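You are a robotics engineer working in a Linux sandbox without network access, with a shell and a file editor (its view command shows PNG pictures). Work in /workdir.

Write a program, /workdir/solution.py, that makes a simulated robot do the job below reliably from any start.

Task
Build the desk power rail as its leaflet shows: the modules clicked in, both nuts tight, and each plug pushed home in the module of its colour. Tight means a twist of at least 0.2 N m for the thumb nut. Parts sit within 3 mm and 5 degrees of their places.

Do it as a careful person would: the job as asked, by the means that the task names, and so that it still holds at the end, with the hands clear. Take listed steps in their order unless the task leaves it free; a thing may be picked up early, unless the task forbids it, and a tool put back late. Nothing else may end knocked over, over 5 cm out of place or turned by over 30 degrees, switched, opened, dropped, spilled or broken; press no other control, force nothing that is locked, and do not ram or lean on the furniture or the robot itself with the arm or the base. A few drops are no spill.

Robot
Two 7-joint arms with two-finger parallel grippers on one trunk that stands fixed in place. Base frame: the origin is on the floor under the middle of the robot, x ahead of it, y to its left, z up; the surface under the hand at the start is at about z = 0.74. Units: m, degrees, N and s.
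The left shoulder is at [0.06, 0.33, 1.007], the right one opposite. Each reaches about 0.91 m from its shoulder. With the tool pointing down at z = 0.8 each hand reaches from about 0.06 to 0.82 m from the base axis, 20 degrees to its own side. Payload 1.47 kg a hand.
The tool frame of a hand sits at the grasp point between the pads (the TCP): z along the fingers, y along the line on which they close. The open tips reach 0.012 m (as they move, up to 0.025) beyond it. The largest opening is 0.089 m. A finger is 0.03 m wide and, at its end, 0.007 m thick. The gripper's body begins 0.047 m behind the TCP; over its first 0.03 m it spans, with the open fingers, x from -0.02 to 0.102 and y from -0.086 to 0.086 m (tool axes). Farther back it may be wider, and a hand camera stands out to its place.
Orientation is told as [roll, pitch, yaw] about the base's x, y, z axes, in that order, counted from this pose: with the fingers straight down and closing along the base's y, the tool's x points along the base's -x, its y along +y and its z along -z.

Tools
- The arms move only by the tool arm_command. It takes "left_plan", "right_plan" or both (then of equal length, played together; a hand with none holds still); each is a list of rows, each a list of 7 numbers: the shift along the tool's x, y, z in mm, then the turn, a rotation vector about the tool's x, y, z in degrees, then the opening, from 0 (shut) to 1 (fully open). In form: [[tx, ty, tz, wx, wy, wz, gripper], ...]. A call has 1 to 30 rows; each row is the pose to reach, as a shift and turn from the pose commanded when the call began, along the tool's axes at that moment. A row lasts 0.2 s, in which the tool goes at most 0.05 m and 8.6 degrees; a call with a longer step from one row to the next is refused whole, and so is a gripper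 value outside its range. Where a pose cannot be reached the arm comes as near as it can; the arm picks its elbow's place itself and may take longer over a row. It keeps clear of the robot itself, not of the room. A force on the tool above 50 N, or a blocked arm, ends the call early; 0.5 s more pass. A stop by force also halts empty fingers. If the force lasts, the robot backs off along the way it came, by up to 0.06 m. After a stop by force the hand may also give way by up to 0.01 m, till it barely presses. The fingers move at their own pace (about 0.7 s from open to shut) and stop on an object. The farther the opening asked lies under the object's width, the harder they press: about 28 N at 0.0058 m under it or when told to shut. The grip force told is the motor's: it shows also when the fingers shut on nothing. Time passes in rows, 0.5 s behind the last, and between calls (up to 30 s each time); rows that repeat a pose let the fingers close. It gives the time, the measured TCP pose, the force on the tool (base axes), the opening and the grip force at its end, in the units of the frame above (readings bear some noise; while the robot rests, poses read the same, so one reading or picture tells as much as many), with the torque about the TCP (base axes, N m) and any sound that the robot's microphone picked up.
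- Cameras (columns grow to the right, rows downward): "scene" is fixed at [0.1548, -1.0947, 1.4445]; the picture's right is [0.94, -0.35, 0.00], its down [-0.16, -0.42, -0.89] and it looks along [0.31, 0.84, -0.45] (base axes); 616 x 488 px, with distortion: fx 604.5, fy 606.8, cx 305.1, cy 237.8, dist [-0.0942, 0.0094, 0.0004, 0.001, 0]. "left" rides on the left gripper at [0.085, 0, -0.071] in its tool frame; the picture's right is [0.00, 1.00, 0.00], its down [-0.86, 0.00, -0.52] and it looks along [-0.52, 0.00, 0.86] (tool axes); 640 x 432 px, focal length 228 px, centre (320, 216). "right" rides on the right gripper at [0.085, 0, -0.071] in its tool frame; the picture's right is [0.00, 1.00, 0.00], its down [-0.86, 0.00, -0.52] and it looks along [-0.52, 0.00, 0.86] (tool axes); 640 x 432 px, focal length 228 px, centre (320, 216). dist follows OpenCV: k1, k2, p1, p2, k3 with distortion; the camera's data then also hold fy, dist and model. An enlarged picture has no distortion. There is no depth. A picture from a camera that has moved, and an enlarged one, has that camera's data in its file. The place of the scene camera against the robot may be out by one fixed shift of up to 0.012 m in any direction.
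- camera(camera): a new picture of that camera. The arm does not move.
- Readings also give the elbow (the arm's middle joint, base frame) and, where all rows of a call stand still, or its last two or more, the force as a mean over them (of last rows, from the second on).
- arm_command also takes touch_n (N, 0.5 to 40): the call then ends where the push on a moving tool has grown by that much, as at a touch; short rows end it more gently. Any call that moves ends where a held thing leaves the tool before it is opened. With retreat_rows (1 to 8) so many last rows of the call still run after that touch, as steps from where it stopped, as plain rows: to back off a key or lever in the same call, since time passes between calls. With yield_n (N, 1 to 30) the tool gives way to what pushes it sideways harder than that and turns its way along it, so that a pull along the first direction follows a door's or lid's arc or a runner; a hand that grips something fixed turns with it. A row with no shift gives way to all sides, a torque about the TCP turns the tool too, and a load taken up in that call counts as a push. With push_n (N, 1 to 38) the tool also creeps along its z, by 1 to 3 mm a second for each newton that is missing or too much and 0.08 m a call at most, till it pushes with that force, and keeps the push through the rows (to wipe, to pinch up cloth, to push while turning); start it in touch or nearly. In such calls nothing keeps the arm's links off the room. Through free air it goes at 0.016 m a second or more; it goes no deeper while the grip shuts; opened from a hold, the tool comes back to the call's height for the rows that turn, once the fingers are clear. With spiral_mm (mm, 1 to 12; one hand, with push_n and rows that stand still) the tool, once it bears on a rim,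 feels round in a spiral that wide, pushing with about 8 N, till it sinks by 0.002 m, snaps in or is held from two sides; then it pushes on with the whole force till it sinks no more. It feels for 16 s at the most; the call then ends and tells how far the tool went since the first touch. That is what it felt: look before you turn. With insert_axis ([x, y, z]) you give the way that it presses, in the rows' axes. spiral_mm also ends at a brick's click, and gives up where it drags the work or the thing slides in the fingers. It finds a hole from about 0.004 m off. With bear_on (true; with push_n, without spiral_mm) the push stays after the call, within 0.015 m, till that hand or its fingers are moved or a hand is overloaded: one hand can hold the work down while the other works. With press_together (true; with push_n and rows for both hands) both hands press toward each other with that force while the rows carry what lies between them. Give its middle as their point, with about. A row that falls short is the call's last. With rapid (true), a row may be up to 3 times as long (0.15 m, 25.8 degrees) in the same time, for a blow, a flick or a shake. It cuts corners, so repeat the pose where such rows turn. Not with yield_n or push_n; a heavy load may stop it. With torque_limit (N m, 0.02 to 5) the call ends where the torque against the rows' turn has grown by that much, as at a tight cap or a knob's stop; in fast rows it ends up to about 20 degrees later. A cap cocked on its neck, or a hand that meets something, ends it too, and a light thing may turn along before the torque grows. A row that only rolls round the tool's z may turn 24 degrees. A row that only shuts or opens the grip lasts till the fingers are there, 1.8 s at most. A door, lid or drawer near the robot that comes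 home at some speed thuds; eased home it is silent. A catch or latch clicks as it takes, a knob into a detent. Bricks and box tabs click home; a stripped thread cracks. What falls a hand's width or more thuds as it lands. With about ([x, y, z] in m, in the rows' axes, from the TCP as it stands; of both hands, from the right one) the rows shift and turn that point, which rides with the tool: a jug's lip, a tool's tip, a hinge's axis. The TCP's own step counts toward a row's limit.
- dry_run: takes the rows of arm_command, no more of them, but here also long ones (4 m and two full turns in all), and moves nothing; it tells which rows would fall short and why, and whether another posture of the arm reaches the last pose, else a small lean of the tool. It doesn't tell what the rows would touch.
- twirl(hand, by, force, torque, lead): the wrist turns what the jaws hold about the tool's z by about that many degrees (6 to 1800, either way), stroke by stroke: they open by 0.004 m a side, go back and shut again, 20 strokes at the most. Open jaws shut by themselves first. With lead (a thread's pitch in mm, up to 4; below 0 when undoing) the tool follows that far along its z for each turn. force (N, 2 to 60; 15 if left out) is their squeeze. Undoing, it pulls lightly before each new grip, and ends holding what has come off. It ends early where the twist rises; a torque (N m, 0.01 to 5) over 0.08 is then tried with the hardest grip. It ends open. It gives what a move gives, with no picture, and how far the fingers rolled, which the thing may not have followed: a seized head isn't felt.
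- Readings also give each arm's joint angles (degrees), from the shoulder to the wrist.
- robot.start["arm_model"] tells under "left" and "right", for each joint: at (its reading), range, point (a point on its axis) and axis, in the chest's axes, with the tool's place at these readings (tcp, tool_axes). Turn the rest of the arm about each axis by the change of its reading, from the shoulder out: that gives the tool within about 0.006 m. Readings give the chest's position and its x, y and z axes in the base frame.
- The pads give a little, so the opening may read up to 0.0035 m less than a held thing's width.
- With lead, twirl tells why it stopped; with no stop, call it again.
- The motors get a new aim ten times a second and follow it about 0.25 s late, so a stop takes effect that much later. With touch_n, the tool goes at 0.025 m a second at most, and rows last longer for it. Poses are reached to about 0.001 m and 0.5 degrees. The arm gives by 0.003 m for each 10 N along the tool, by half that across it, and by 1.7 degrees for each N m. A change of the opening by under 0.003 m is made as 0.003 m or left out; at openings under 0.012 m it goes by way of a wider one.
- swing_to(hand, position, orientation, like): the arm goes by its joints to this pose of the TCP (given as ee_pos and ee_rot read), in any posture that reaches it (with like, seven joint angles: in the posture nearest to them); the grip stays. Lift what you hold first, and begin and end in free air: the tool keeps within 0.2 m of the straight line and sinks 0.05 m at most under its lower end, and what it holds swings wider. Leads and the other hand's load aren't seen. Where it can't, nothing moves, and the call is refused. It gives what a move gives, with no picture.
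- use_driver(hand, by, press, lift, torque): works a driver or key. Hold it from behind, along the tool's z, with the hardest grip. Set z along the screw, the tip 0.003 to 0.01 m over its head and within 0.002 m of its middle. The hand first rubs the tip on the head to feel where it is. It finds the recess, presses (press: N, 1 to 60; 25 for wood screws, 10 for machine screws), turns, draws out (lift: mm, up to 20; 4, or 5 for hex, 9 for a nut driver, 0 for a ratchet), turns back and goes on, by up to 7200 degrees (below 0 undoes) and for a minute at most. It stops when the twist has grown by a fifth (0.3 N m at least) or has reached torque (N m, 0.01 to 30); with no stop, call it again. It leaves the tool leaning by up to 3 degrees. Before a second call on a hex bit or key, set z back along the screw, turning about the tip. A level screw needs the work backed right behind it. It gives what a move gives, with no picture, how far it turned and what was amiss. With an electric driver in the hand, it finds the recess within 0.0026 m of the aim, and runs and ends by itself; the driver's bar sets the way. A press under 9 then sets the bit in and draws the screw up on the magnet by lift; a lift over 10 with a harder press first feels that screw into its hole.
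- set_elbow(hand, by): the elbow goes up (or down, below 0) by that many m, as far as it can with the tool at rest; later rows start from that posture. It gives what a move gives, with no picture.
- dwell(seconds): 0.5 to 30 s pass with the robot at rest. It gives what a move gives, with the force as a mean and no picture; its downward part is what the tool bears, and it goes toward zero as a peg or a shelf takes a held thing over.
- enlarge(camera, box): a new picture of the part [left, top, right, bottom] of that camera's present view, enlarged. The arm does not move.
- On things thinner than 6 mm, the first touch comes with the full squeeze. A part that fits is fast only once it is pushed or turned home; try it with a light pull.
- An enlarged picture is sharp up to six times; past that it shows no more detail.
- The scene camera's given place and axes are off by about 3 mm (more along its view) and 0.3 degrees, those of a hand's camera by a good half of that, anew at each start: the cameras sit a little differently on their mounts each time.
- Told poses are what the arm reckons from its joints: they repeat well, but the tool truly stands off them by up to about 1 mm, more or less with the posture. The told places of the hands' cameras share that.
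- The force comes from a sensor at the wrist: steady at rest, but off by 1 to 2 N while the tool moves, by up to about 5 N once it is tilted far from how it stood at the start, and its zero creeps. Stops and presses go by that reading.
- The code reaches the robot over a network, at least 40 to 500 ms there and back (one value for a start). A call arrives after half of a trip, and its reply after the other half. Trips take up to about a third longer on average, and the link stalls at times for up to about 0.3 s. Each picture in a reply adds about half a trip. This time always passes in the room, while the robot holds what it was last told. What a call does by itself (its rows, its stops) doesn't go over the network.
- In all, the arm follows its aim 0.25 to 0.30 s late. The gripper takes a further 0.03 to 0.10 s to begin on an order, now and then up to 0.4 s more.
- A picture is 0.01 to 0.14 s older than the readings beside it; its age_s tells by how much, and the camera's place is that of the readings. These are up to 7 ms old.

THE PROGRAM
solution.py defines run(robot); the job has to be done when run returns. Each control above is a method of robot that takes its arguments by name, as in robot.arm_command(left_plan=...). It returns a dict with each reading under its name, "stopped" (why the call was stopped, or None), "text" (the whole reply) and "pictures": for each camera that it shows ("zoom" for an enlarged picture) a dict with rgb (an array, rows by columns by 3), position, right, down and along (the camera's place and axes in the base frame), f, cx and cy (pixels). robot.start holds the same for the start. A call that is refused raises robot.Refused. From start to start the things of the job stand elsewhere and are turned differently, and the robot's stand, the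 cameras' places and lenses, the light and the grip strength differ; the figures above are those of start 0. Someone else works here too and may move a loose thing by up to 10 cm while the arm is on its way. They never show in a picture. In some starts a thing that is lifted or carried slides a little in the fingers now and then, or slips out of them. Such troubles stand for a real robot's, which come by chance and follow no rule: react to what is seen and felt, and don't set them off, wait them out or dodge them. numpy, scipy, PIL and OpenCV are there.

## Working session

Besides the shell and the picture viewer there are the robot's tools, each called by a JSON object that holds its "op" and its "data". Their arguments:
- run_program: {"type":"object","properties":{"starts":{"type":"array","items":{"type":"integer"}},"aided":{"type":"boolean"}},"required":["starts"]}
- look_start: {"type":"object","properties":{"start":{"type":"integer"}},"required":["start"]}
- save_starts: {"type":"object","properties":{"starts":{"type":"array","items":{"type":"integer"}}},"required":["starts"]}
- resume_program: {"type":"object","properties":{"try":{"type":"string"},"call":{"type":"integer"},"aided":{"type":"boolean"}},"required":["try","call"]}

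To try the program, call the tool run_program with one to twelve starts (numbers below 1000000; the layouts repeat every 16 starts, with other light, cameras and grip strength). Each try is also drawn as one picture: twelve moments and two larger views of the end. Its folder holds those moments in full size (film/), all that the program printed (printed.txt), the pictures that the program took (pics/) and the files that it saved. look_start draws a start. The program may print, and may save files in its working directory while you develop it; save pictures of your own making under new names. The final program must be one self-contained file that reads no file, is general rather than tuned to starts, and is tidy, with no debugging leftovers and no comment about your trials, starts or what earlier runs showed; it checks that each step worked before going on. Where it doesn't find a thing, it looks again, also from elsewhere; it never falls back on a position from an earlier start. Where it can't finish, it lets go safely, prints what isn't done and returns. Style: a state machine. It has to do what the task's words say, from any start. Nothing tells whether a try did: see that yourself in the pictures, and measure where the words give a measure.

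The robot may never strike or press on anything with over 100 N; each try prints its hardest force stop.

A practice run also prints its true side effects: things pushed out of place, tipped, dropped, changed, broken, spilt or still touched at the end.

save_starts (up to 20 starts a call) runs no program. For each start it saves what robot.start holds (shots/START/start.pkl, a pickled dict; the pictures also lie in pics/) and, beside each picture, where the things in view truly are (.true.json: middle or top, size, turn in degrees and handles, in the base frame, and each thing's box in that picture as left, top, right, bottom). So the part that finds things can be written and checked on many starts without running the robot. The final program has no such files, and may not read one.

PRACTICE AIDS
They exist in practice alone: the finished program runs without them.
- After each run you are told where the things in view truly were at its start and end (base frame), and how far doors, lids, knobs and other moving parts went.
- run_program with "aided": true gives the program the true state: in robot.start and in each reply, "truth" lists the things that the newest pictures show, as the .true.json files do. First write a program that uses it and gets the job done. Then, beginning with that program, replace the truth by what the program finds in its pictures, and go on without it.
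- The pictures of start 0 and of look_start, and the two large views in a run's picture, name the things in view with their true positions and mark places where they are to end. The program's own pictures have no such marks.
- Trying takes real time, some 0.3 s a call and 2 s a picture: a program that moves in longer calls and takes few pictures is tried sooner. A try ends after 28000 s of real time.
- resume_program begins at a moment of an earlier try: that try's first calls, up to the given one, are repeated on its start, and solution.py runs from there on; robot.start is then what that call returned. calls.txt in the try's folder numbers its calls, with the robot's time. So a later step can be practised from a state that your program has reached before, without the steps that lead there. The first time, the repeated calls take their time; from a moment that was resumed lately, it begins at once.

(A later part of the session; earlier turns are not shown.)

View /workdir/view/show.png

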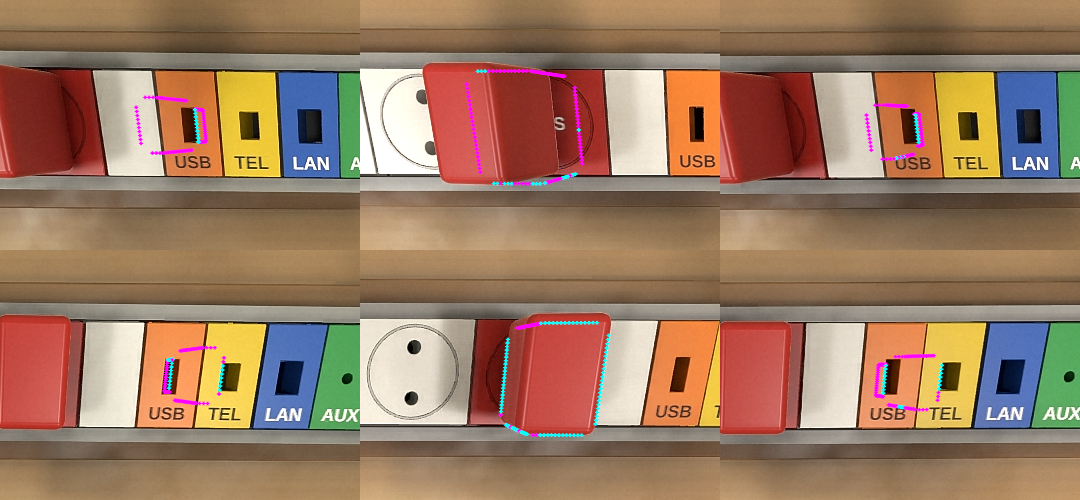

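```bash
cd /workdir && wc -l src/*.py && cat src/j_job.py
```

```text
    91 src/a_geom.py
    66 src/b_kin.py
   263 src/c_arm.py
   147 src/d_shape.py
   106 src/e_fit.py
   147 src/f_kit.py
   333 src/g_sight.py
   265 src/h_bench.py
   265 src/i_plan.py
   491 src/j_job.py
  2174 total


# ------------------------------------------------------------ the state machine

SETBACKS_PER_PART, MOVES_PER_PART, TRIES_PER_MOVE = 10, 14, 4
SQUEEZE, NUT_TORQUE, PUSHES = 8 * MM, 0.3, (15, 22, 28, 33, 38, 38)
SNAPPING = ("module", "plug")


class State(enum.Enum):
    PREPARE = "park the arms and calibrate the hand cameras"
    FIND_RAIL = "find the rail"
    SURVEY = "look over the bench for the loose parts"
    CHOOSE = "take up the leaflet's next step"
    LOCATE = "look closely at the part"
    PLAN = "choose a grasp and where the part goes"
    PICK = "take the part"
    SET_DOWN = "set the part on the table for a better grasp"
    ALIGN = "line the part up over its seat"
    INSERT = "put the part in"
    PRESS = "press the part home with the finger tips"
    TIGHTEN = "screw a nut tight"
    VERIFY = "see that the part sits in its place"
    RECOVER = "free the hand after a setback"
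    FINISH = "clear the hands and report"
    DONE = "done"


class Job:
    """Builds the rail; each state is the method of its name and returns the next state."""

    def __init__(self, robot):
        self.link, self.bench = Link(robot), Bench()
        self.arms = [Arm(self.link, side) for side in HANDS]
        self.planner = Planner(self.bench, self.arms)
        self.arm, self.part, self.move = self.arms[0], None, None
        self.bench_changed = False
        self.setbacks = self.moves = self.tries = self.presses = 0
        self.bias, self.seat, self.trouble = 0.0, None, None

    def run(self, state=State.PREPARE):
        while state is not State.DONE:
            try:
                state = getattr(self, state.name.lower())()
            except Setback as setback:
                self.trouble = f"could not {state.value}: {setback}"
                self.setbacks += 1
                self.planner.whim = min(0.3 * (self.setbacks - 1), 1.2)
                state = State.RECOVER if self.setbacks < SETBACKS_PER_PART + 4 else State.FINISH

    # Helpers of the states

    def travel(self, arm, goal, gap=None):
        """Bring an arm's tool to a pose, with the other arm parked, and there have this opening."""
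        if arm is not self.arm:
            self.travel(self.arm, self.arm.home)
            self.arm = arm
        if gap is not None:
            arm.opening = min(arm.opening, gap)
        load = self.move if arm.holding else None
        rows = None if arm.awry and not load else self.planner.route(arm, goal, load)
        if rows is None:
            arm.withdraw(max(0.96 - arm.aim[2, 3], 0.01) * Z)
            arm.withdraw(min(0.5 - arm.aim[0, 3], -0.01) * X)
            arm.swing(arm.home)
            rows = self.planner.route(arm, goal, load)
        if rows is None:
            raise Setback("there is no way to the pose")
        arm.arrive(rows)
        if gap is not None:
            arm.set_opening(gap)

    def jitter(self):
        """A level shift that makes a second look differ from the first."""
        return 0.06 * (self.planner.vary(3) - self.planner.whim / 2) * [1, 1, 0]

    def look_from(self, arm, eye, yaw):
        """Bring an arm's camera as near to a place as it reaches, with the hand turned about this way."""
        eye, tools, costs = eye + self.jitter(), [], []
        inward = unit((arm.chain.shoulder - eye) * [1, 1, 0])
        for extra, back in itertools.product((0, 15, -15, 30, -30), (0, 0.04, 0.08, 0.12)):
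            R = hand_down(yaw + extra, 15)
            tools.append(pose(eye + back * inward - R @ arm.mount[:3, 3], R))
            costs.append(abs(extra) / 25 + 12 * back)
        self.travel(arm, tools[np.argmin(self.planner.strain(arm, np.array(tools), 0) + costs)], FULL_GAP)

    def look_at(self, places):
        """Two close pictures of each place."""
        pictures = []
        for place in places:
            arm, tools = self.planner.viewpoints(place)
            for tool in tools:
                self.travel(arm, tool, FULL_GAP)
                pictures.append(arm.close_up(place, 0.16))
        return pictures

    def look_at_part(self, part, T):
        ends = (-0.16, 0.16) if part.kind == "fascia" else (0,)
        return self.look_at([apply(T, part.shape.middle + end * X) for end in ends])

    def lost(self, part, reason):
        """A setback after which the part is sought anew, with less trust in the place where it seemed to be."""
        self.bench.decoys.append((part.looks, part.middle))
        self.bench_changed = True
        part.forget()
        return Setback(reason)

    def gripping(self):
        return abs(self.arm.gap - self.move.width) < 4 * MM

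    def see_load(self, also=None):
        """Measure anew how the part sits in the fingers, in a picture that may also show a place."""
        arm, part = self.arm, self.move.part
        middle = apply(arm.tool @ inverse(self.move.hold), part.shape.middle)
        if part.kind == "fascia":
            picture = arm.picture()
        else:
            picture = arm.close_up(middle if also is None else 0.6 * middle + 0.4 * also, 0.06 + 1.6 * part.shape.radius)
        if not self.gripping():
            raise Dropped("the part slipped from the fingers")
        score, T = held_pose(part, self.move.hold, picture)
        if score > 0.2:
            self.move = self.move._replace(hold=inverse(T) @ picture.tool)
        return score > 0.2, picture

    def let_go(self):
        """Open the fingers a little and draw them off the part."""
        arm = self.arm
        arm.holding, self.move.part.delivered = False, self.move.final
        arm.set_opening(self.move.width + (8 if self.move.final else 12) * MM)
        arm.withdraw(HOVER * way_out(arm.aim))

    def height_over_seat(self):
        return ((self.arm.tool @ inverse(self.move.hold))[2, 3] - self.seat[2, 3]) / MM

    def inside(self, height):
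        """Whether the part has found its way in, at this height (mm) over its seat."""
        return height + self.part.shape.bounds[0, 2] / MM < FITTINGS[self.part.kind].inside

    def snapped(self):
        """Whether the part has been heard to snap in since it was taken up."""
        self.part.fast |= self.link.snapped and self.part.kind in SNAPPING
        return self.part.fast

    def sink(self):
        """Lower the part until it bears on something; tells whether it has found its way in."""
        for _ in range(3):
            self.arm.feel(-(self.height_over_seat() + 1.5) * MM * Z, 5)
            if self.inside(self.height_over_seat()):
                return True
            self.arm.push(8)
            if self.arm.force[2] > 6:
                break
        return self.inside(self.height_over_seat())

    def find_way_in(self):
        """Lower the part, feeling round if it bears on a rim; a plug's short pin is always felt in."""
        kind = self.part.kind
        found = self.sink() and kind != "plug"
        for radius, margin in () if kind == "module" else ((3, 0.9), (4.5, 0.4), (6, 0)):
            if not found:
                self.arm.push(8)
                self.arm.rub(radius)
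                found = self.inside(self.height_over_seat() + margin) if kind == "plug" else self.sink()
        return found

    def push_home(self, aside=0.0, floor=0.0):
        """Nudge the part (mm) along the rail, then push ever harder till it snaps or the tool is under the floor."""
        self.arm.push(6, aside * MM * self.bench.rail[:3, 0])
        for force in PUSHES:
            self.arm.push(force)
            if force > 20 and (self.snapped() or self.arm.tool[2, 3] < floor):
                break
        self.arm.unload()

    def back_out(self, bias):
        """Lift the part off its seat, to be lined up anew and this much (mm) farther along the rail."""
        self.arm.unload()
        self.tries, self.bias = self.tries + 1, self.bias + bias
        if self.tries >= TRIES_PER_MOVE:
            raise Setback(f"the {self.part.name} does not go in")
        if self.part.kind == "plug" and not self.part.sure_of_way:
            self.move = self.move._replace(hold=HALF_TURN @ self.move.hold)
        rise = FITTINGS[self.part.kind].entry + 16 - self.height_over_seat()
        self.arm.play(self.arm.path(shifted(self.arm.aim, rise * MM * Z), step=8 * MM))
        return State.ALIGN

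    def screw_down(self, nut, degrees):
        """Turn a nut that sits on its stud until it is tight; tells whether it is."""
        tips = np.append(nut.pose[:2, 3], self.bench.seat(nut)[2, 3] + 9 * MM)
        arm, tool = self.planner.upright(tips, 37 * MM, range(0, 360, 45), self.arm)
        self.travel(arm, shifted(tool, 25 * MM * Z), 37 * MM)
        if arm.feel(-25 * MM * Z, 6):
            raise Setback("the fingers met something beside the nut")
        for _ in range(6):
            tight = arm.twirl(degrees, lead=1.0, torque=NUT_TORQUE)
            level = pose(tool[:3, 3], align(arm.aim[:3, 2], -Z) @ arm.aim[:3, :3])
            arm.set_opening(37 * MM)
            arm.line(shifted(level, HOVER * Z if tight else 0))
            if tight:
                return True
        raise Setback("the nut does not come tight")

    # The states

    def prepare(self):
        for arm in self.arms:
            arm.swing(arm.home)
        for arm in self.arms:
            for x, y in ((0.32, 0.10), (0.30, 0.25), (0.34, 0.0)):
                self.travel(arm, pose([x, arm.sign * y, 0.86], hand_down(180, 10)), FULL_GAP)
                if arm.calibrate():
                    break
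        return State.FIND_RAIL

    def find_rail(self):
        for x, y in ((0.55, 0), (0.55, -0.15), (0.55, 0.15), (0.48, 0)):
            self.look_from(self.arms[y <= 0], np.array([x, y, 1.15]), 180)
            score, rail = find_rail(self.arm.picture())
            if score > 0.25:
                self.bench.rail = rail
                pictures = self.look_at(apply(rail, [[0.13, 0, 0.01], [-0.13, 0, 0.01]]))
                rail, score = fit(NESTED_RAIL, rail, pictures, WIDE + WIDE[2:] + FINE, (20, 20, 10, 0.05, 0.05, 5))
                self.bench.rail = rail if score > 0.3 else None
                if score > 0.3:
                    return State.SURVEY
        raise Setback("the rail is not to be seen")

    def survey(self):
        bench, pictures = self.bench, []
        for arm in sorted(self.arms, key=lambda arm: arm is not self.arm):
            views = []
            for out in (0.07, 0.21, 0.35, 0.48):
                eye = np.array([0.59, bench.rail[1, 3] + arm.sign * out, 1.1])
                self.look_from(arm, eye, -90 * arm.sign)
                views.append(arm.picture((320, 135), 1.6))
            if not arm.balance.any():
                arm.balance[:] = bench.white_balance(views)
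            pictures += views
        for part in bench.parts:
            if part.delivered:
                continue
            if part.kind == "fascia":
                near = bench.rail @ pose([0, 0.1, 0]) if part.pose is None else part.pose
                score, T = bench.find_fascia(pictures, near)
                part.pose = T if score > 0.2 else None
            elif part.pose is not None and not bench.still_there(part, pictures):
                part.forget()
            if part.kind == "plug" and part.pose is None:
                part.pose = bench.in_holder(part, pictures)
        bench.find_missing(pictures)
        self.bench_changed = False
        return State.CHOOSE

    def choose(self):
        waiting = [part for part in self.bench.parts if not part.placed]
        if not waiting:
            return State.FINISH
        part = waiting[0]
        if part is not self.part:
            self.part, self.planner.whim, self.link.snapped = part, 0.0, False
            self.setbacks = self.moves = self.presses = 0
        if part.delivered:
            return State.VERIFY
        twins = [twin for twin in waiting if twin.looks == part.looks and twin.pose is not None]
        if not twins:
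            self.bench_changed = True
            raise Setback(f"the {part.name} is not to be seen")
        if part.pose is None or not self.moves:
            twin = min(twins, key=lambda twin: (twin.middle - self.bench.rail[:3, 3]) @ self.bench.rail[:3, 0])
            part.pose, twin.pose, part.last_seen, twin.last_seen = twin.pose, part.pose, twin.last_seen, part.last_seen
        return State.LOCATE

    def locate(self):
        bench, part = self.bench, self.part
        pictures, place = self.look_at_part(part, part.pose), part.middle
        if part.kind == "fascia":
            T, score = fit(FASCIA, part.pose, pictures, WIDE + FINE, screens=bench.screens(place, part, span=0.3))
            seen, rail = bench.sight_rail(bench.rail[:3, 3], pictures, [(FASCIA, T)], reach=0.25)
            T = bench.rail @ inverse(rail) @ T if seen > 0.25 else T
        else:
            T = bench.in_holder(part, pictures) if part.kind == "plug" else None
            part.sure_of_way = T is not None
            score, T = (1.0, T) if T is not None else bench.examine(part, place, pictures)
        if score < max(0.27 - 0.02 * self.setbacks, 0.19):
            raise self.lost(part, f"the {part.name} is not where it was seen")
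        if part.label:
            labelled = right_way_round(part, T, pictures)
            part.sure_of_way, T = labelled is not None, T if labelled is None else labelled
        elif part.kind == "plug":
            T = min(T, T @ HALF_TURN, key=lambda way: apart(way, part.pose)[1])
        part.pose = tidy(part, T)
        for other in self.neighbours(part):
            score, T = bench.examine(other, other.middle, pictures, reach=8 * MM, good=0.4)
            if score > 0.4:
                other.pose = tidy(other, T)
        return State.PLAN

    def neighbours(self, part):
        """The loose parts that lie close enough to get in the fingers' way, the nearest first."""
        loose = [other for other in self.bench.parts if other is not part and other.pose is not None
                 and not other.placed and other.kind not in ("plug", "fascia")]
        ranked = sorted(((np.linalg.norm(other.middle - part.middle), other) for other in loose), key=first)
        return [other for distance, other in ranked if distance < 75 * MM]

    def plan(self):
        self.moves += 1
        if self.moves > MOVES_PER_PART:
            self.trouble = f"the {self.part.name} could not be brought to its place"
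            return State.FINISH
        self.move = self.planner.next_move(self.part, self.part.sure_of_way or not self.part.label)
        for other in self.neighbours(self.part):
            self.move = self.move or self.planner.next_move(other, False)
        if self.move is None:
            raise Setback(f"there is no room to grasp the {self.part.name}")
        return State.PICK

    def pick(self):
        part, arm, hold, width, opening = self.move[:5]
        grasp = part.pose @ hold
        self.travel(arm, shifted(grasp, HOVER * way_out(grasp)), opening)
        picture = arm.picture() if part.kind == "fascia" else arm.close_up(part.middle, 0.11)
        score, T = pose_under_hand(part, picture, self.bench.screens(part.middle, part, span=part.shape.radius + 0.06))
        if score < 0.2 or apart(T, part.pose)[0] > 5 * MM:
            raise Setback(f"the {part.name} has moved")
        part.pose, grasp = T, T @ hold
        arm.line(shifted(grasp, 25 * MM * way_out(grasp)))
        if arm.feel(grasp[:3, 3] - arm.aim[:3, 3], 5) and apart(arm.tool, grasp)[0] > 2.5 * MM:
            self.bench_changed = self.setbacks > 0
            raise Setback("the fingers met something")
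        self.move = self.move._replace(hold=pose((inverse(T) @ arm.tool)[:3, 3], hold[:3, :3]))
        arm.set_opening(width - SQUEEZE)
        if not self.gripping():
            arm.set_opening(max(opening, arm.gap + 6 * MM))
            raise self.lost(part, f"the fingers missed the {part.name}")
        arm.holding, self.tries, self.bias = True, 0, 0.5 * (part.kind == "module")
        self.move = self.move._replace(hold=centred(self.move.hold, hold))
        arm.play(arm.path(shifted(arm.aim, 22 * MM * Z), step=8 * MM))
        return State.ALIGN if self.move.final else State.SET_DOWN

    def set_down(self):
        arm, part = self.arm, self.move.part
        self.travel(arm, shifted(self.move.goal @ self.move.hold, 25 * MM * Z))
        self.see_load()
        drop = part.shape.lowest(arm.tool @ inverse(self.move.hold)) - part.shape.lowest(self.move.goal)
        arm.feel(-(drop + 6 * MM) * Z, 3)
        if not self.gripping():
            raise Dropped("the part slipped from the fingers")
        part.pose = lying_flat(part.shape, arm.tool @ inverse(self.move.hold), [part.shape.lowest(self.move.goal)])
        self.let_go()
        return State.SURVEY if self.bench_changed else State.CHOOSE

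    def align(self):
        arm, part, bench = self.arm, self.part, self.bench
        fitting, goal = FITTINGS[part.kind], self.move.goal
        self.travel(arm, shifted(goal @ self.move.hold, (fitting.entry + 16) * MM * Z))
        for height in (fitting.entry + 4, fitting.entry):
            seen, picture = self.see_load(goal[:3, 3])
            load = picture.tool @ inverse(self.move.hold)
            score, rail = bench.sight_rail(goal[:3, 3], [picture], [(part.shape, load)], 0.01 if part.kind == "fascia" else 2.0)
            if not seen or score < 0.15:
                raise Setback("the part or its seat is not to be made out")
            seat = rail @ inverse(bench.rail) @ goal
            if part.kind == "nut":
                seat = pose(seat[:3, 3], align(load[:3, 2], Z) @ load[:3, :3])
            tool = shifted(seat, self.bias * MM * rail[:3, 0]) @ self.move.hold
            if bench.room(part).clearance(hand_boxes(self.move.width), [bench.rail @ inverse(rail) @ tool])[0] < -0.5 * MM:
                raise Setback("the part has shifted too far in the fingers")
            arm.line(shifted(tool, height * MM * Z))
        self.seat = seat
        return State.INSERT

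    def insert(self):
        arm, part, hold = self.arm, self.part, self.move.hold
        if not self.find_way_in():
            return self.back_out(1.0 * (part.kind == "module"))
        home = (self.seat @ hold)[2, 3]
        if part.kind == "module":
            self.push_home(-self.bias - 0.4, home + 2.5 * MM)
            if not self.snapped() and self.height_over_seat() < 2.5:
                self.push_home(-3.5, home + 2.5 * MM)
            if not self.snapped() and self.height_over_seat() > 6:
                return self.back_out(0.0)
        elif part.kind == "plug":
            self.push_home(floor=home - 2 * MM)
        else:
            arm.unload()
        part.pose = arm.tool @ inverse(hold)
        self.let_go()
        return State.TIGHTEN if part.kind == "nut" else State.VERIFY

    def press(self):
        part = self.part
        self.presses += 1
        along, _, height = apply(inverse(self.bench.seat(part)), part.pose[:3, 3]) / MM
        on_ridge = part.kind == "module" and not part.fast and height < 3
        wide = part.kind == "module" and part.shape.bounds[1, 0] > 20 * MM
        top = apply(part.pose, [0, 0, part.shape.boxes[:2 if part.kind == "module" else 1, 1, 2].max()])
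        arm, tool = self.planner.upright(top, 28 * MM * wide, (90, -90), self.arm)
        self.travel(arm, shifted(tool, 15 * MM * Z), 28 * MM * wide)
        if arm.feel(-19 * MM * Z):
            arm.push(6)
            self.push_home(on_ridge * (3.5 if along < -1 else -3.5))
        arm.withdraw(HOVER * Z)
        return State.VERIFY

    def tighten(self):
        self.presses += 1
        self.part.fast = self.screw_down(self.part, 1800)
        for nut in self.bench.parts:
            if nut.kind == "nut" and nut.placed:
                self.screw_down(nut, 180)
        return State.VERIFY

    def verify(self):
        bench, part = self.bench, self.part
        offset = bench.offset_from_seat(part, self.look_at_part(part, bench.seat(part)))
        seat, fast, pressed_twice = bench.seat(part), self.snapped(), self.presses > 1
        shift, tilt, height = (np.inf,) * 3 if offset is None else \
            (np.linalg.norm(offset[:2, 3]) / MM, angle(offset[:3, 2], Z), offset[2, 3] / MM)
        straight = shift < 2.8 and tilt < 4.5
        home = straight and height < FITTINGS[part.kind].home
        if fast:
            part.placed = home or offset is None or pressed_twice
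        elif part.kind in SNAPPING:
            part.placed = pressed_twice and home and height < 0.8
        else:
            part.placed = home and part.kind != "nut"
        if part.placed:
            part.pose = pose([*part.pose[:2, 3], seat[2, 3]], seat[:3, :3]) if part.kind == "nut" else seat
            return State.SURVEY if self.bench_changed else State.CHOOSE
        part.pose = seat if offset is None else seat @ offset
        if part.kind == "nut" and (fast or straight and self.inside(height)):
            return State.TIGHTEN
        if part.kind in SNAPPING and (fast or shift < 4.5 and tilt < 9 and self.inside(height) and not pressed_twice):
            return State.PRESS
        if part.kind == "plug" and pressed_twice and not part.sure_of_way:
            part.pose = part.pose @ HALF_TURN
        part.delivered, self.presses = False, 0
        if offset is None and part.kind != "fascia":
            part.forget()
        return State.SURVEY if offset is None else State.LOCATE

    def recover(self):
        arm, move = self.arm, self.move
        arm.aim = pose(arm.tool[:3, 3], arm.aim[:3, :3]) if apart(arm.tool, arm.aim)[1] < 2 else arm.tool
        if arm.holding and not self.gripping():
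            part = move.part
            part.pose, arm.holding, self.bench_changed = arm.tool @ inverse(move.hold), False, True
            part.delivered = move.final and np.linalg.norm((part.pose - move.goal)[:2, 3]) < 10 * MM
            if not part.delivered and part.kind != "fascia":
                part.forget()
        elif arm.holding and move.final and self.snapped():
            self.let_go()
        elif arm.holding:
            arm.withdraw(30 * MM * Z)
            self.see_load()
            move = self.planner.put_away(self.move) if self.setbacks < SETBACKS_PER_PART + 2 else None
            if move is None:
                return State.FINISH
            self.move = move
            return State.SET_DOWN
        if arm.aim[2, 3] < 0.95:
            arm.withdraw(HOVER * way_out(arm.aim))
        if self.setbacks >= SETBACKS_PER_PART:
            return State.FINISH
        if self.bench.rail is None:
            return State.PREPARE
        return State.SURVEY if self.part is None or self.bench_changed and not self.part.delivered else State.CHOOSE

    def finish(self):
        try:
            if self.arm.holding:
                self.arm.feel(-0.2 * Z)
                self.let_go()
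            self.travel(self.arm, self.arm.home)
        except Setback as setback:
            print(f"The hand could not be parked: {setback}")
        missing = [part.name for part in self.bench.parts if not part.placed]
        print(f"Not done ({self.trouble}): {', '.join(missing)}." if missing else "The power rail is built.")
        return State.DONE


def centred(hold, planned):
    """A hold after the closing fingers have brought the part to their middle."""
    closing = planned[:3, 1]
    return shifted(hold, closing * (closing @ (planned - hold)[:3, 3]))


def run(robot):
    Job(robot).run()
```

```bash
cd /workdir && cat src/i_plan.py
```

```text
# ------------------------------------------------------ planning grasps and moves

PAD_WIDTH, HOVER = 32.6 * MM, 45 * MM
LEAN_RANGE, DROP_ANGLE = (-35, 64), 15

# For each kind of part: the axes along which the fingers may close as it goes in, how far the hand may
# lean then, and the heights (mm) above its seat at which it is lined up, under which its lowest point has
# found the way in, and under which it is home.
Fitting = collections.namedtuple("Fitting", "axes lean entry inside home")
FITTINGS = {"module": Fitting("y", 16, 32, 10.5, 1.8), "block": Fitting("xy", 21, 42, 6, 5),
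            "fascia": Fitting("y", 11, 29, 2.2, 2.2), "nut": Fitting("xy", 26, 17, 8.5, 1.8),
            "plug": Fitting("xy", 61, 21, -1.5, 2.2)}

# `hold` is the tool's pose in the part's frame, `goal` the pose that the part is to be given.
Move = collections.namedtuple("Move", "part arm hold width opening goal final")


def hand_boxes(gap, opening=None):
    return np.concatenate([finger_boxes(gap, opening), HAND_BOXES])


def tilts(poses):
    return np.degrees(np.arccos(np.clip(-poses[..., 2, 2], -1, 1)))


def raised(poses, height):
    return np.array([shifted(T, height * way_out(T)) for T in poses])


@functools.cache
def holds(shape):
    """For each line along which the fingers can close: its name, the width, tool poses and their costs."""
    if shape is NUT:
        lines = [("x", turn(Z, yaw), 25.2 * MM, box(0, 1, (5, 15))) for yaw in range(0, 180, 30)]
    elif shape is FASCIA:
        lines = [("y", turn(Z, 90), 52 * MM, box(0, 50, (0, 11)))]
    else:
        size = shape.bounds[1] - shape.bounds[0]
        lines = []
        for axis, name in enumerate("xy" if shape.rounding or shape is SWITCH else "xyz"):
            wide = np.array([b for b in shape.boxes if axis == 2 or b[1, axis] - b[0, axis] > size[axis] - 1.5 * MM])
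            face = np.array([wide[:, 0].min(axis=0), wide[:, 1].max(axis=0)])
            lines.append((name, np.roll(np.eye(3), -axis, axis=1), size[axis], np.roll(face, -axis, axis=1)))
    groups = []
    for name, axes, width, face in lines:
        centre, size = axes @ face.mean(axis=0), face[1] - face[0]
        points = np.array(list(itertools.product([0], *[np.linspace(-0.47, 0.47, 14)] * 2))) * size @ axes.T
        shifts = np.array(list(itertools.product(np.arange(-10.5, 11, 1.75), [0], np.arange(-14, 12, 1.5)))) * MM
        poses, costs = [], []
        for side, spin in itertools.product((1, -1), range(0, 360, 5)):
            closing, approach = side * axes[:, 0], turn(axes[:, 0], spin) @ -axes[:, 2]
            R = np.column_stack([np.cross(closing, approach), closing, approach])
            local = points @ R - shifts[:, None]
            cover = ((np.abs(local[..., 0]) < PAD_WIDTH / 2) & (local[..., 2] < 0)).mean(axis=1)
            keep = cover > (0.32 if shape is NUT else 0.2)
            poses += [pose(centre + R @ (shift - tip_depth(width) * Z), R) for shift in shifts[keep]]
            costs += list(1.5 * np.maximum(0.7 - cover[keep], 0) + np.abs(shifts[keep] / MM) @ [0.02, 0, 0.004])
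        groups.append((name, width, np.array(poses), np.array(costs)))
    return groups


def best_of_each_turn(poses, costs):
    """Indices of the cheapest pose for each rotation, the cheapest first."""
    order = np.argsort(costs)
    keys = np.round(poses[order, :3, :3].reshape(len(order), 9), 3) + 0.0
    return order[np.sort(np.unique(keys, axis=0, return_index=True)[1])]


def tightness(gaps):
    """The cost of passing close to things; infinite where the hand would touch."""
    return np.where(gaps > 1.2 * MM, 0.8 * (1 - np.minimum(gaps / (4.5 * MM), 1)), np.inf)


class Planner:
    """Chooses grasps, resting places, viewpoints and routes that are clear and in reach."""

    def __init__(self, bench, arms):
        self.bench, self.arms = bench, arms
        self.chance, self.whim = np.random.default_rng(0), 0.0

    def vary(self, count):
        """Noise on costs, so that a retry is not the same try again."""
        return self.whim * self.chance.random(count)

    @staticmethod
    def strain(arm, poses, height=HOVER):
        """The cost of an arm's posture at these poses and above them; infinite out of reach or by the other arm."""
        slack = arm.chain.solve(np.concatenate([poses, raised(poses, height)]))[1].reshape(2, -1).min(axis=0)
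        parked = np.linspace(arm.chain.shoulder, arm.home[:3, 3], 6)[:, :2] * [1, -1]
        hand = np.array([poses[:, :2, 3] - back * poses[:, :2, 2] for back in (0, 0.25)])
        elbow_room = np.linalg.norm(hand[:, :, None] - parked, axis=-1).min(axis=(0, 2))
        slack = np.minimum(slack, (elbow_room - 0.17) / (4 * MM))
        return np.where(slack > 5, np.maximum(30 - slack, 0) / 30, np.inf)

    def grasps(self, part, margin):
        """The clear grasps of a part where it lies, in groups as `holds` gives them."""
        room = self.bench.room(part)
        for name, width, poses, costs in holds(part.shape):
            tools = part.pose @ poses
            tips = tools[:, 2, 3] + tip_depth(width) * tools[:, 2, 2] - np.abs(tools[:, 2, 0]) * (PAD_WIDTH / 2 - 2 * MM)
            keep = (tilts(tools) < 62) & (np.abs(tools[:, 2, 1]) < 0.62) & (tips > part.shape.lowest(part.pose))
            if keep.any():
                tools = tools[keep]
                cost = costs[keep] + tightness(room.clearance(hand_boxes(width, width + margin), tools, 5 * MM))
                cost += 0.012 * tilts(tools) + np.abs(tools[:, 2, 1]) + self.vary(len(cost))
                if np.isfinite(cost).any():
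                    yield name, width, poses[keep][np.isfinite(cost)], cost[np.isfinite(cost)]

    def seats(self, part):
        """The poses in which a part counts as being in its place."""
        step = 30 if part.kind == "nut" else 360 if part.label or part.kind == "plug" else 180
        return [self.bench.seat(part) @ pose(R=turn(Z, yaw)) for yaw in range(0, 360, step)]

    def direct(self, part, grasps, margin):
        """The best move that takes a part straight to its seat, or None."""
        fitting, room, options = FITTINGS[part.kind], self.bench.room(part), []
        for (name, width, poses, costs), seat in itertools.product(grasps, self.seats(part)):
            keep = tilts(seat @ poses) < fitting.lean
            if name in fitting.axes and keep.any():
                tools = seat @ poses[keep]
                cost = costs[keep] + tightness(room.clearance(hand_boxes(width, width + 8 * MM), tools, 5 * MM))
                cost += 0.05 * tilts(tools) - 0.15 * tools[:, :3, 0] @ seat[:3, 0] * (part.kind == "module")
                options += [(cost[i], poses[keep][i], width, seat) for i in best_of_each_turn(tools, cost) if np.isfinite(cost[i])]
        options = sorted(options, key=first)[:150]
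        if not options:
            return None
        costs, poses, widths, seats = map(np.array, zip(*options))
        totals = np.array([costs + self.strain(arm, part.pose @ poses) + 1.5 * self.strain(arm, seats @ poses)
                           + 0.3 * (arm.sign * part.pose[1, 3] < 0) for arm in self.arms])
        a, i = np.unravel_index(totals.argmin(), totals.shape)
        if np.isfinite(totals[a, i]):
            return Move(part, self.arms[a], poses[i], widths[i], widths[i] + margin, seats[i], True)

    @staticmethod
    def set_downs(part, width, poses):
        """For each face that these grasps can bring down: the hand's leans and their costs."""
        closing = poses[0, :3, 1]
        across = Z if abs(closing[2]) < 0.5 else X
        hand = np.vstack([corners(b) for b in hand_boxes(width)])
        for up in (turn(closing, spin) @ across for spin in (0, 90, 180, 270)):
            rise = abs(up[2]) if part.kind == "block" else up[2]
            if part.kind == "plug" and abs(rise) > 0.5 or part.kind == "fascia" and rise < 0.5:
                continue
            wanted = np.degrees(np.arctan2(poses[:, :3, 0] @ up, -poses[:, :3, 2] @ up))
            for slant in (0, 0.5 * DROP_ANGLE, DROP_ANGLE):
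                leans = wanted - slant * np.sign(wanted)
                tool_up = np.column_stack([np.sin(np.radians(leans)), 0 * leans, -np.cos(np.radians(leans))])
                part_up = np.einsum("njk,nk->nj", poses[:, :3, :3], tool_up)
                gaps = (tool_up @ hand.T).min(axis=1) + (poses[:, :3, 3] * part_up).sum(axis=1) \
                    - (part_up @ part.shape.hull.T).min(axis=1)
                costs = 10 * (1 - rise) + 0.5 * abs(up[1]) + 0.012 * np.abs(leans) + 0.025 * slant + tightness(gaps)
                yield leans, np.where((leans > LEAN_RANGE[0]) & (leans < LEAN_RANGE[1]), costs, np.inf)

    def resting_place(self, part, arm, hold, width, lean, start):
        """A free pose on the table for the part in this hold, where an arm that reaches its seat can take it."""
        bench, seat = self.bench, self.bench.seat(part)
        room, level = bench.room(part), bench.rail[2, 3] + TABLE * MM
        spots = apply(bench.rail, np.array(list(itertools.product(range(-300, 301, 50), (-145, -205), [TABLE]))) * MM)
        others = Room(bench.known(part) + [(BOARD, bench.rail)])
        spots = spots[others.distances(spots).min(axis=1) > 55 * MM + (part.shape.radius if part.kind == "fascia" else 0) / 8]
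        above = np.array([pose(p + 0.03 * Z, hand_down(180)) for p in (seat[:3, 3] + 0.03 * Z, *spots)])
        strains = np.array([self.strain(other, above) for other in self.arms])
        onward = (strains[:, :1] + strains[:, 1:]).min(axis=0) + 2 * np.linalg.norm(spots - seat[:3, 3], axis=1)
        goals = np.array([part.shape.resting(hand_down(yaw, lean) @ hold[:3, :3].T, spot, level)
                          for spot in spots for yaw in range(0, 360, 30)]).reshape(-1, 4, 4)
        tools = goals @ hold
        costs = np.repeat(onward, 12) + 2 * np.linalg.norm(tools[:, :3, 3] - start[:3, 3], axis=1) + self.vary(len(tools))
        costs += 0.1 * (1 - tools[:, :3, 1] @ start[:3, 1]) + np.where(others.clearance(part.shape.solids, goals) > 12 * MM, 0, np.inf)
        costs += 3 * tightness(others.clearance(hand_boxes(width, width + 12 * MM), tools) / 3)
        costs += np.where(room.clearance(HAND_BOXES, tools) > 4 * MM, 0, np.inf)
        keep = np.isfinite(costs)
        if keep.any():
            costs = costs[keep] + 1.5 * self.strain(arm, tools[keep])
            if np.isfinite(costs.min()):
                return goals[keep][costs.argmin()]

    def transfer(self, part, grasps, margin):
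        """The best move that sets a part down on the table, as nearly upright as can be, or None."""
        options = []
        for _, width, poses, costs in grasps:
            for leans, extra in self.set_downs(part, width, poses):
                options += [(costs[i] + extra[i], poses[i], width, leans[i])
                            for i in best_of_each_turn(poses, costs + extra) if np.isfinite(extra[i])]
        if not options:
            return None
        costs, poses, widths, leans = map(np.array, zip(*sorted(options, key=first)[:600]))
        totals = np.array([costs + self.strain(arm, part.pose @ poses) + 0.3 * (arm.sign * part.pose[1, 3] < 0) for arm in self.arms])
        for a, i in list(zip(*np.unravel_index(np.argsort(totals, axis=None), totals.shape)))[:8]:
            if np.isfinite(totals[a, i]):
                goal = self.resting_place(part, self.arms[a], poses[i], widths[i], leans[i], part.pose @ poses[i])
                if goal is not None:
                    return Move(part, self.arms[a], poses[i], widths[i], widths[i] + margin, goal, False)

    def next_move(self, part, may_seat=True):
        """A move that brings the part to its seat or nearer to being seated, or None."""
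        for margin in (14 * MM, 7 * MM):
            grasps = list(self.grasps(part, margin))
            move = may_seat and self.direct(part, grasps, margin) or self.transfer(part, grasps, margin)
            if move:
                return move

    def put_away(self, move):
        """A place on the table for a part that is already in the hand, or None."""
        part, start = move.part, move.arm.tool
        ways = [(costs[0], leans[0]) for leans, costs in self.set_downs(part, move.width, move.hold[None])]
        for cost, lean in sorted(ways)[:3]:
            goal = self.resting_place(part, move.arm, move.hold, move.width, lean if np.isfinite(cost) else 0, start)
            if goal is not None:
                return move._replace(goal=goal, final=False)

    def viewpoints(self, place, baseline=0.16):
        """An arm and two poses of its tool from which the camera sees the place."""
        options = []
        jitter = 0.08 * (self.vary(3) - self.whim / 2)
        for yaw, lean, back, height in itertools.product((180, 135, -135, 90, -90), (0, 15, 30, 45),
                                                         (-0.08, -0.04, 0, 0.05, 0.1, 0.15), (0.2, 0.27)):
            R = hand_down(yaw, lean)
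            eyes = place + jitter + np.array([[-back, side * baseline / 2, height] for side in (-1, 1)])
            local = (place - eyes) @ R @ NOMINAL_MOUNT[:3, :3]
            if (np.abs(local[:, :2] / local[:, 2:] - [0, -0.3]) < [0.8, 0.36]).all():
                cost = abs(yaw % 360 - 180) / 90 + abs(lean - 15) / 45 + 8 * abs(back) + 30 * height
                options.append((cost, [pose(eye - R @ NOMINAL_MOUNT[:3, 3], R) for eye in eyes]))
        costs, pairs = map(np.array, zip(*options))
        tools = pairs.reshape(-1, 4, 4)
        blocked = np.where(self.bench.room().clearance(hand_boxes(FULL_GAP), tools) > 14 * MM, 0, np.inf)
        totals = np.array([costs + (self.strain(arm, tools, 0) + blocked).reshape(-1, 2).sum(axis=1)
                           + 0.3 * (arm.sign * place[1] < 0) for arm in self.arms])
        a, i = np.unravel_index(totals.argmin(), totals.shape)
        if not np.isfinite(totals[a, i]):
            raise Setback("no view of the place is in reach")
        return self.arms[a], sorted(pairs[i], key=lambda T: apart(T, self.arms[a].aim)[0])

    def upright(self, tips, gap, yaws, present):
        """An arm, the present one if it can, and a pose of its tool with the finger tips straight down at a place."""
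        tools = np.array([pose(tips + tip_depth(gap) * Z, hand_down(heading(self.bench.rail) + yaw)) for yaw in yaws])
        costs = tightness(self.bench.room().clearance(hand_boxes(gap), raised(tools, 3 * MM), 5 * MM))
        costs += [apart(T, present.aim)[1] / 500 for T in tools]
        totals = np.array([costs + self.strain(arm, tools) + 0.5 * (arm is not present) for arm in self.arms])
        a, i = np.unravel_index(totals.argmin(), totals.shape)
        if not np.isfinite(totals[a, i]):
            raise Setback("there is no room for the fingers")
        return self.arms[a], tools[i]

    def route(self, arm, goal, load=None):
        """Rows that go up, across and down to the goal, no higher than it takes to be clear."""
        room = self.bench.room(*([load.part] if load else [])) if self.bench.rail is not None else None
        start, step, best = arm.aim, 25 * MM if load else ROW_SHIFT, (-np.inf, None)
        for lift in np.array([0, 12, 25, 40, 60, 85, 120, 160]) * MM:
            top = min(start[2, 3], goal[2, 3]) + lift
            up, over = (shifted(T, max(top - T[2, 3], 0) * Z) for T in (start, goal))
            for wind in (0, -1, 1):
                across = np.array([up, *arm.path(over, up, 15 * MM, wind)])
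                if room and (room.clearance(hand_boxes(*sorted([arm.gap, arm.opening])), across).min() < 12 * MM or
                             load and room.clearance(load.part.shape.solids, across @ inverse(load.hold)).min() < 12 * MM):
                    continue
                rows = [T for a, b, w in ((start, up, 0), (up, over, wind), (over, goal, 0))
                        if w or apart(a, b)[0] > 0.5 * MM or apart(a, b)[1] > 0.3 for T in arm.path(b, a, step, w)] or [goal]
                slack = arm.follows(rows)
                best = max(best, (slack, rows), key=first)
                if slack > 4:
                    return rows
        if best[0] > -20:
            return best[1]
```

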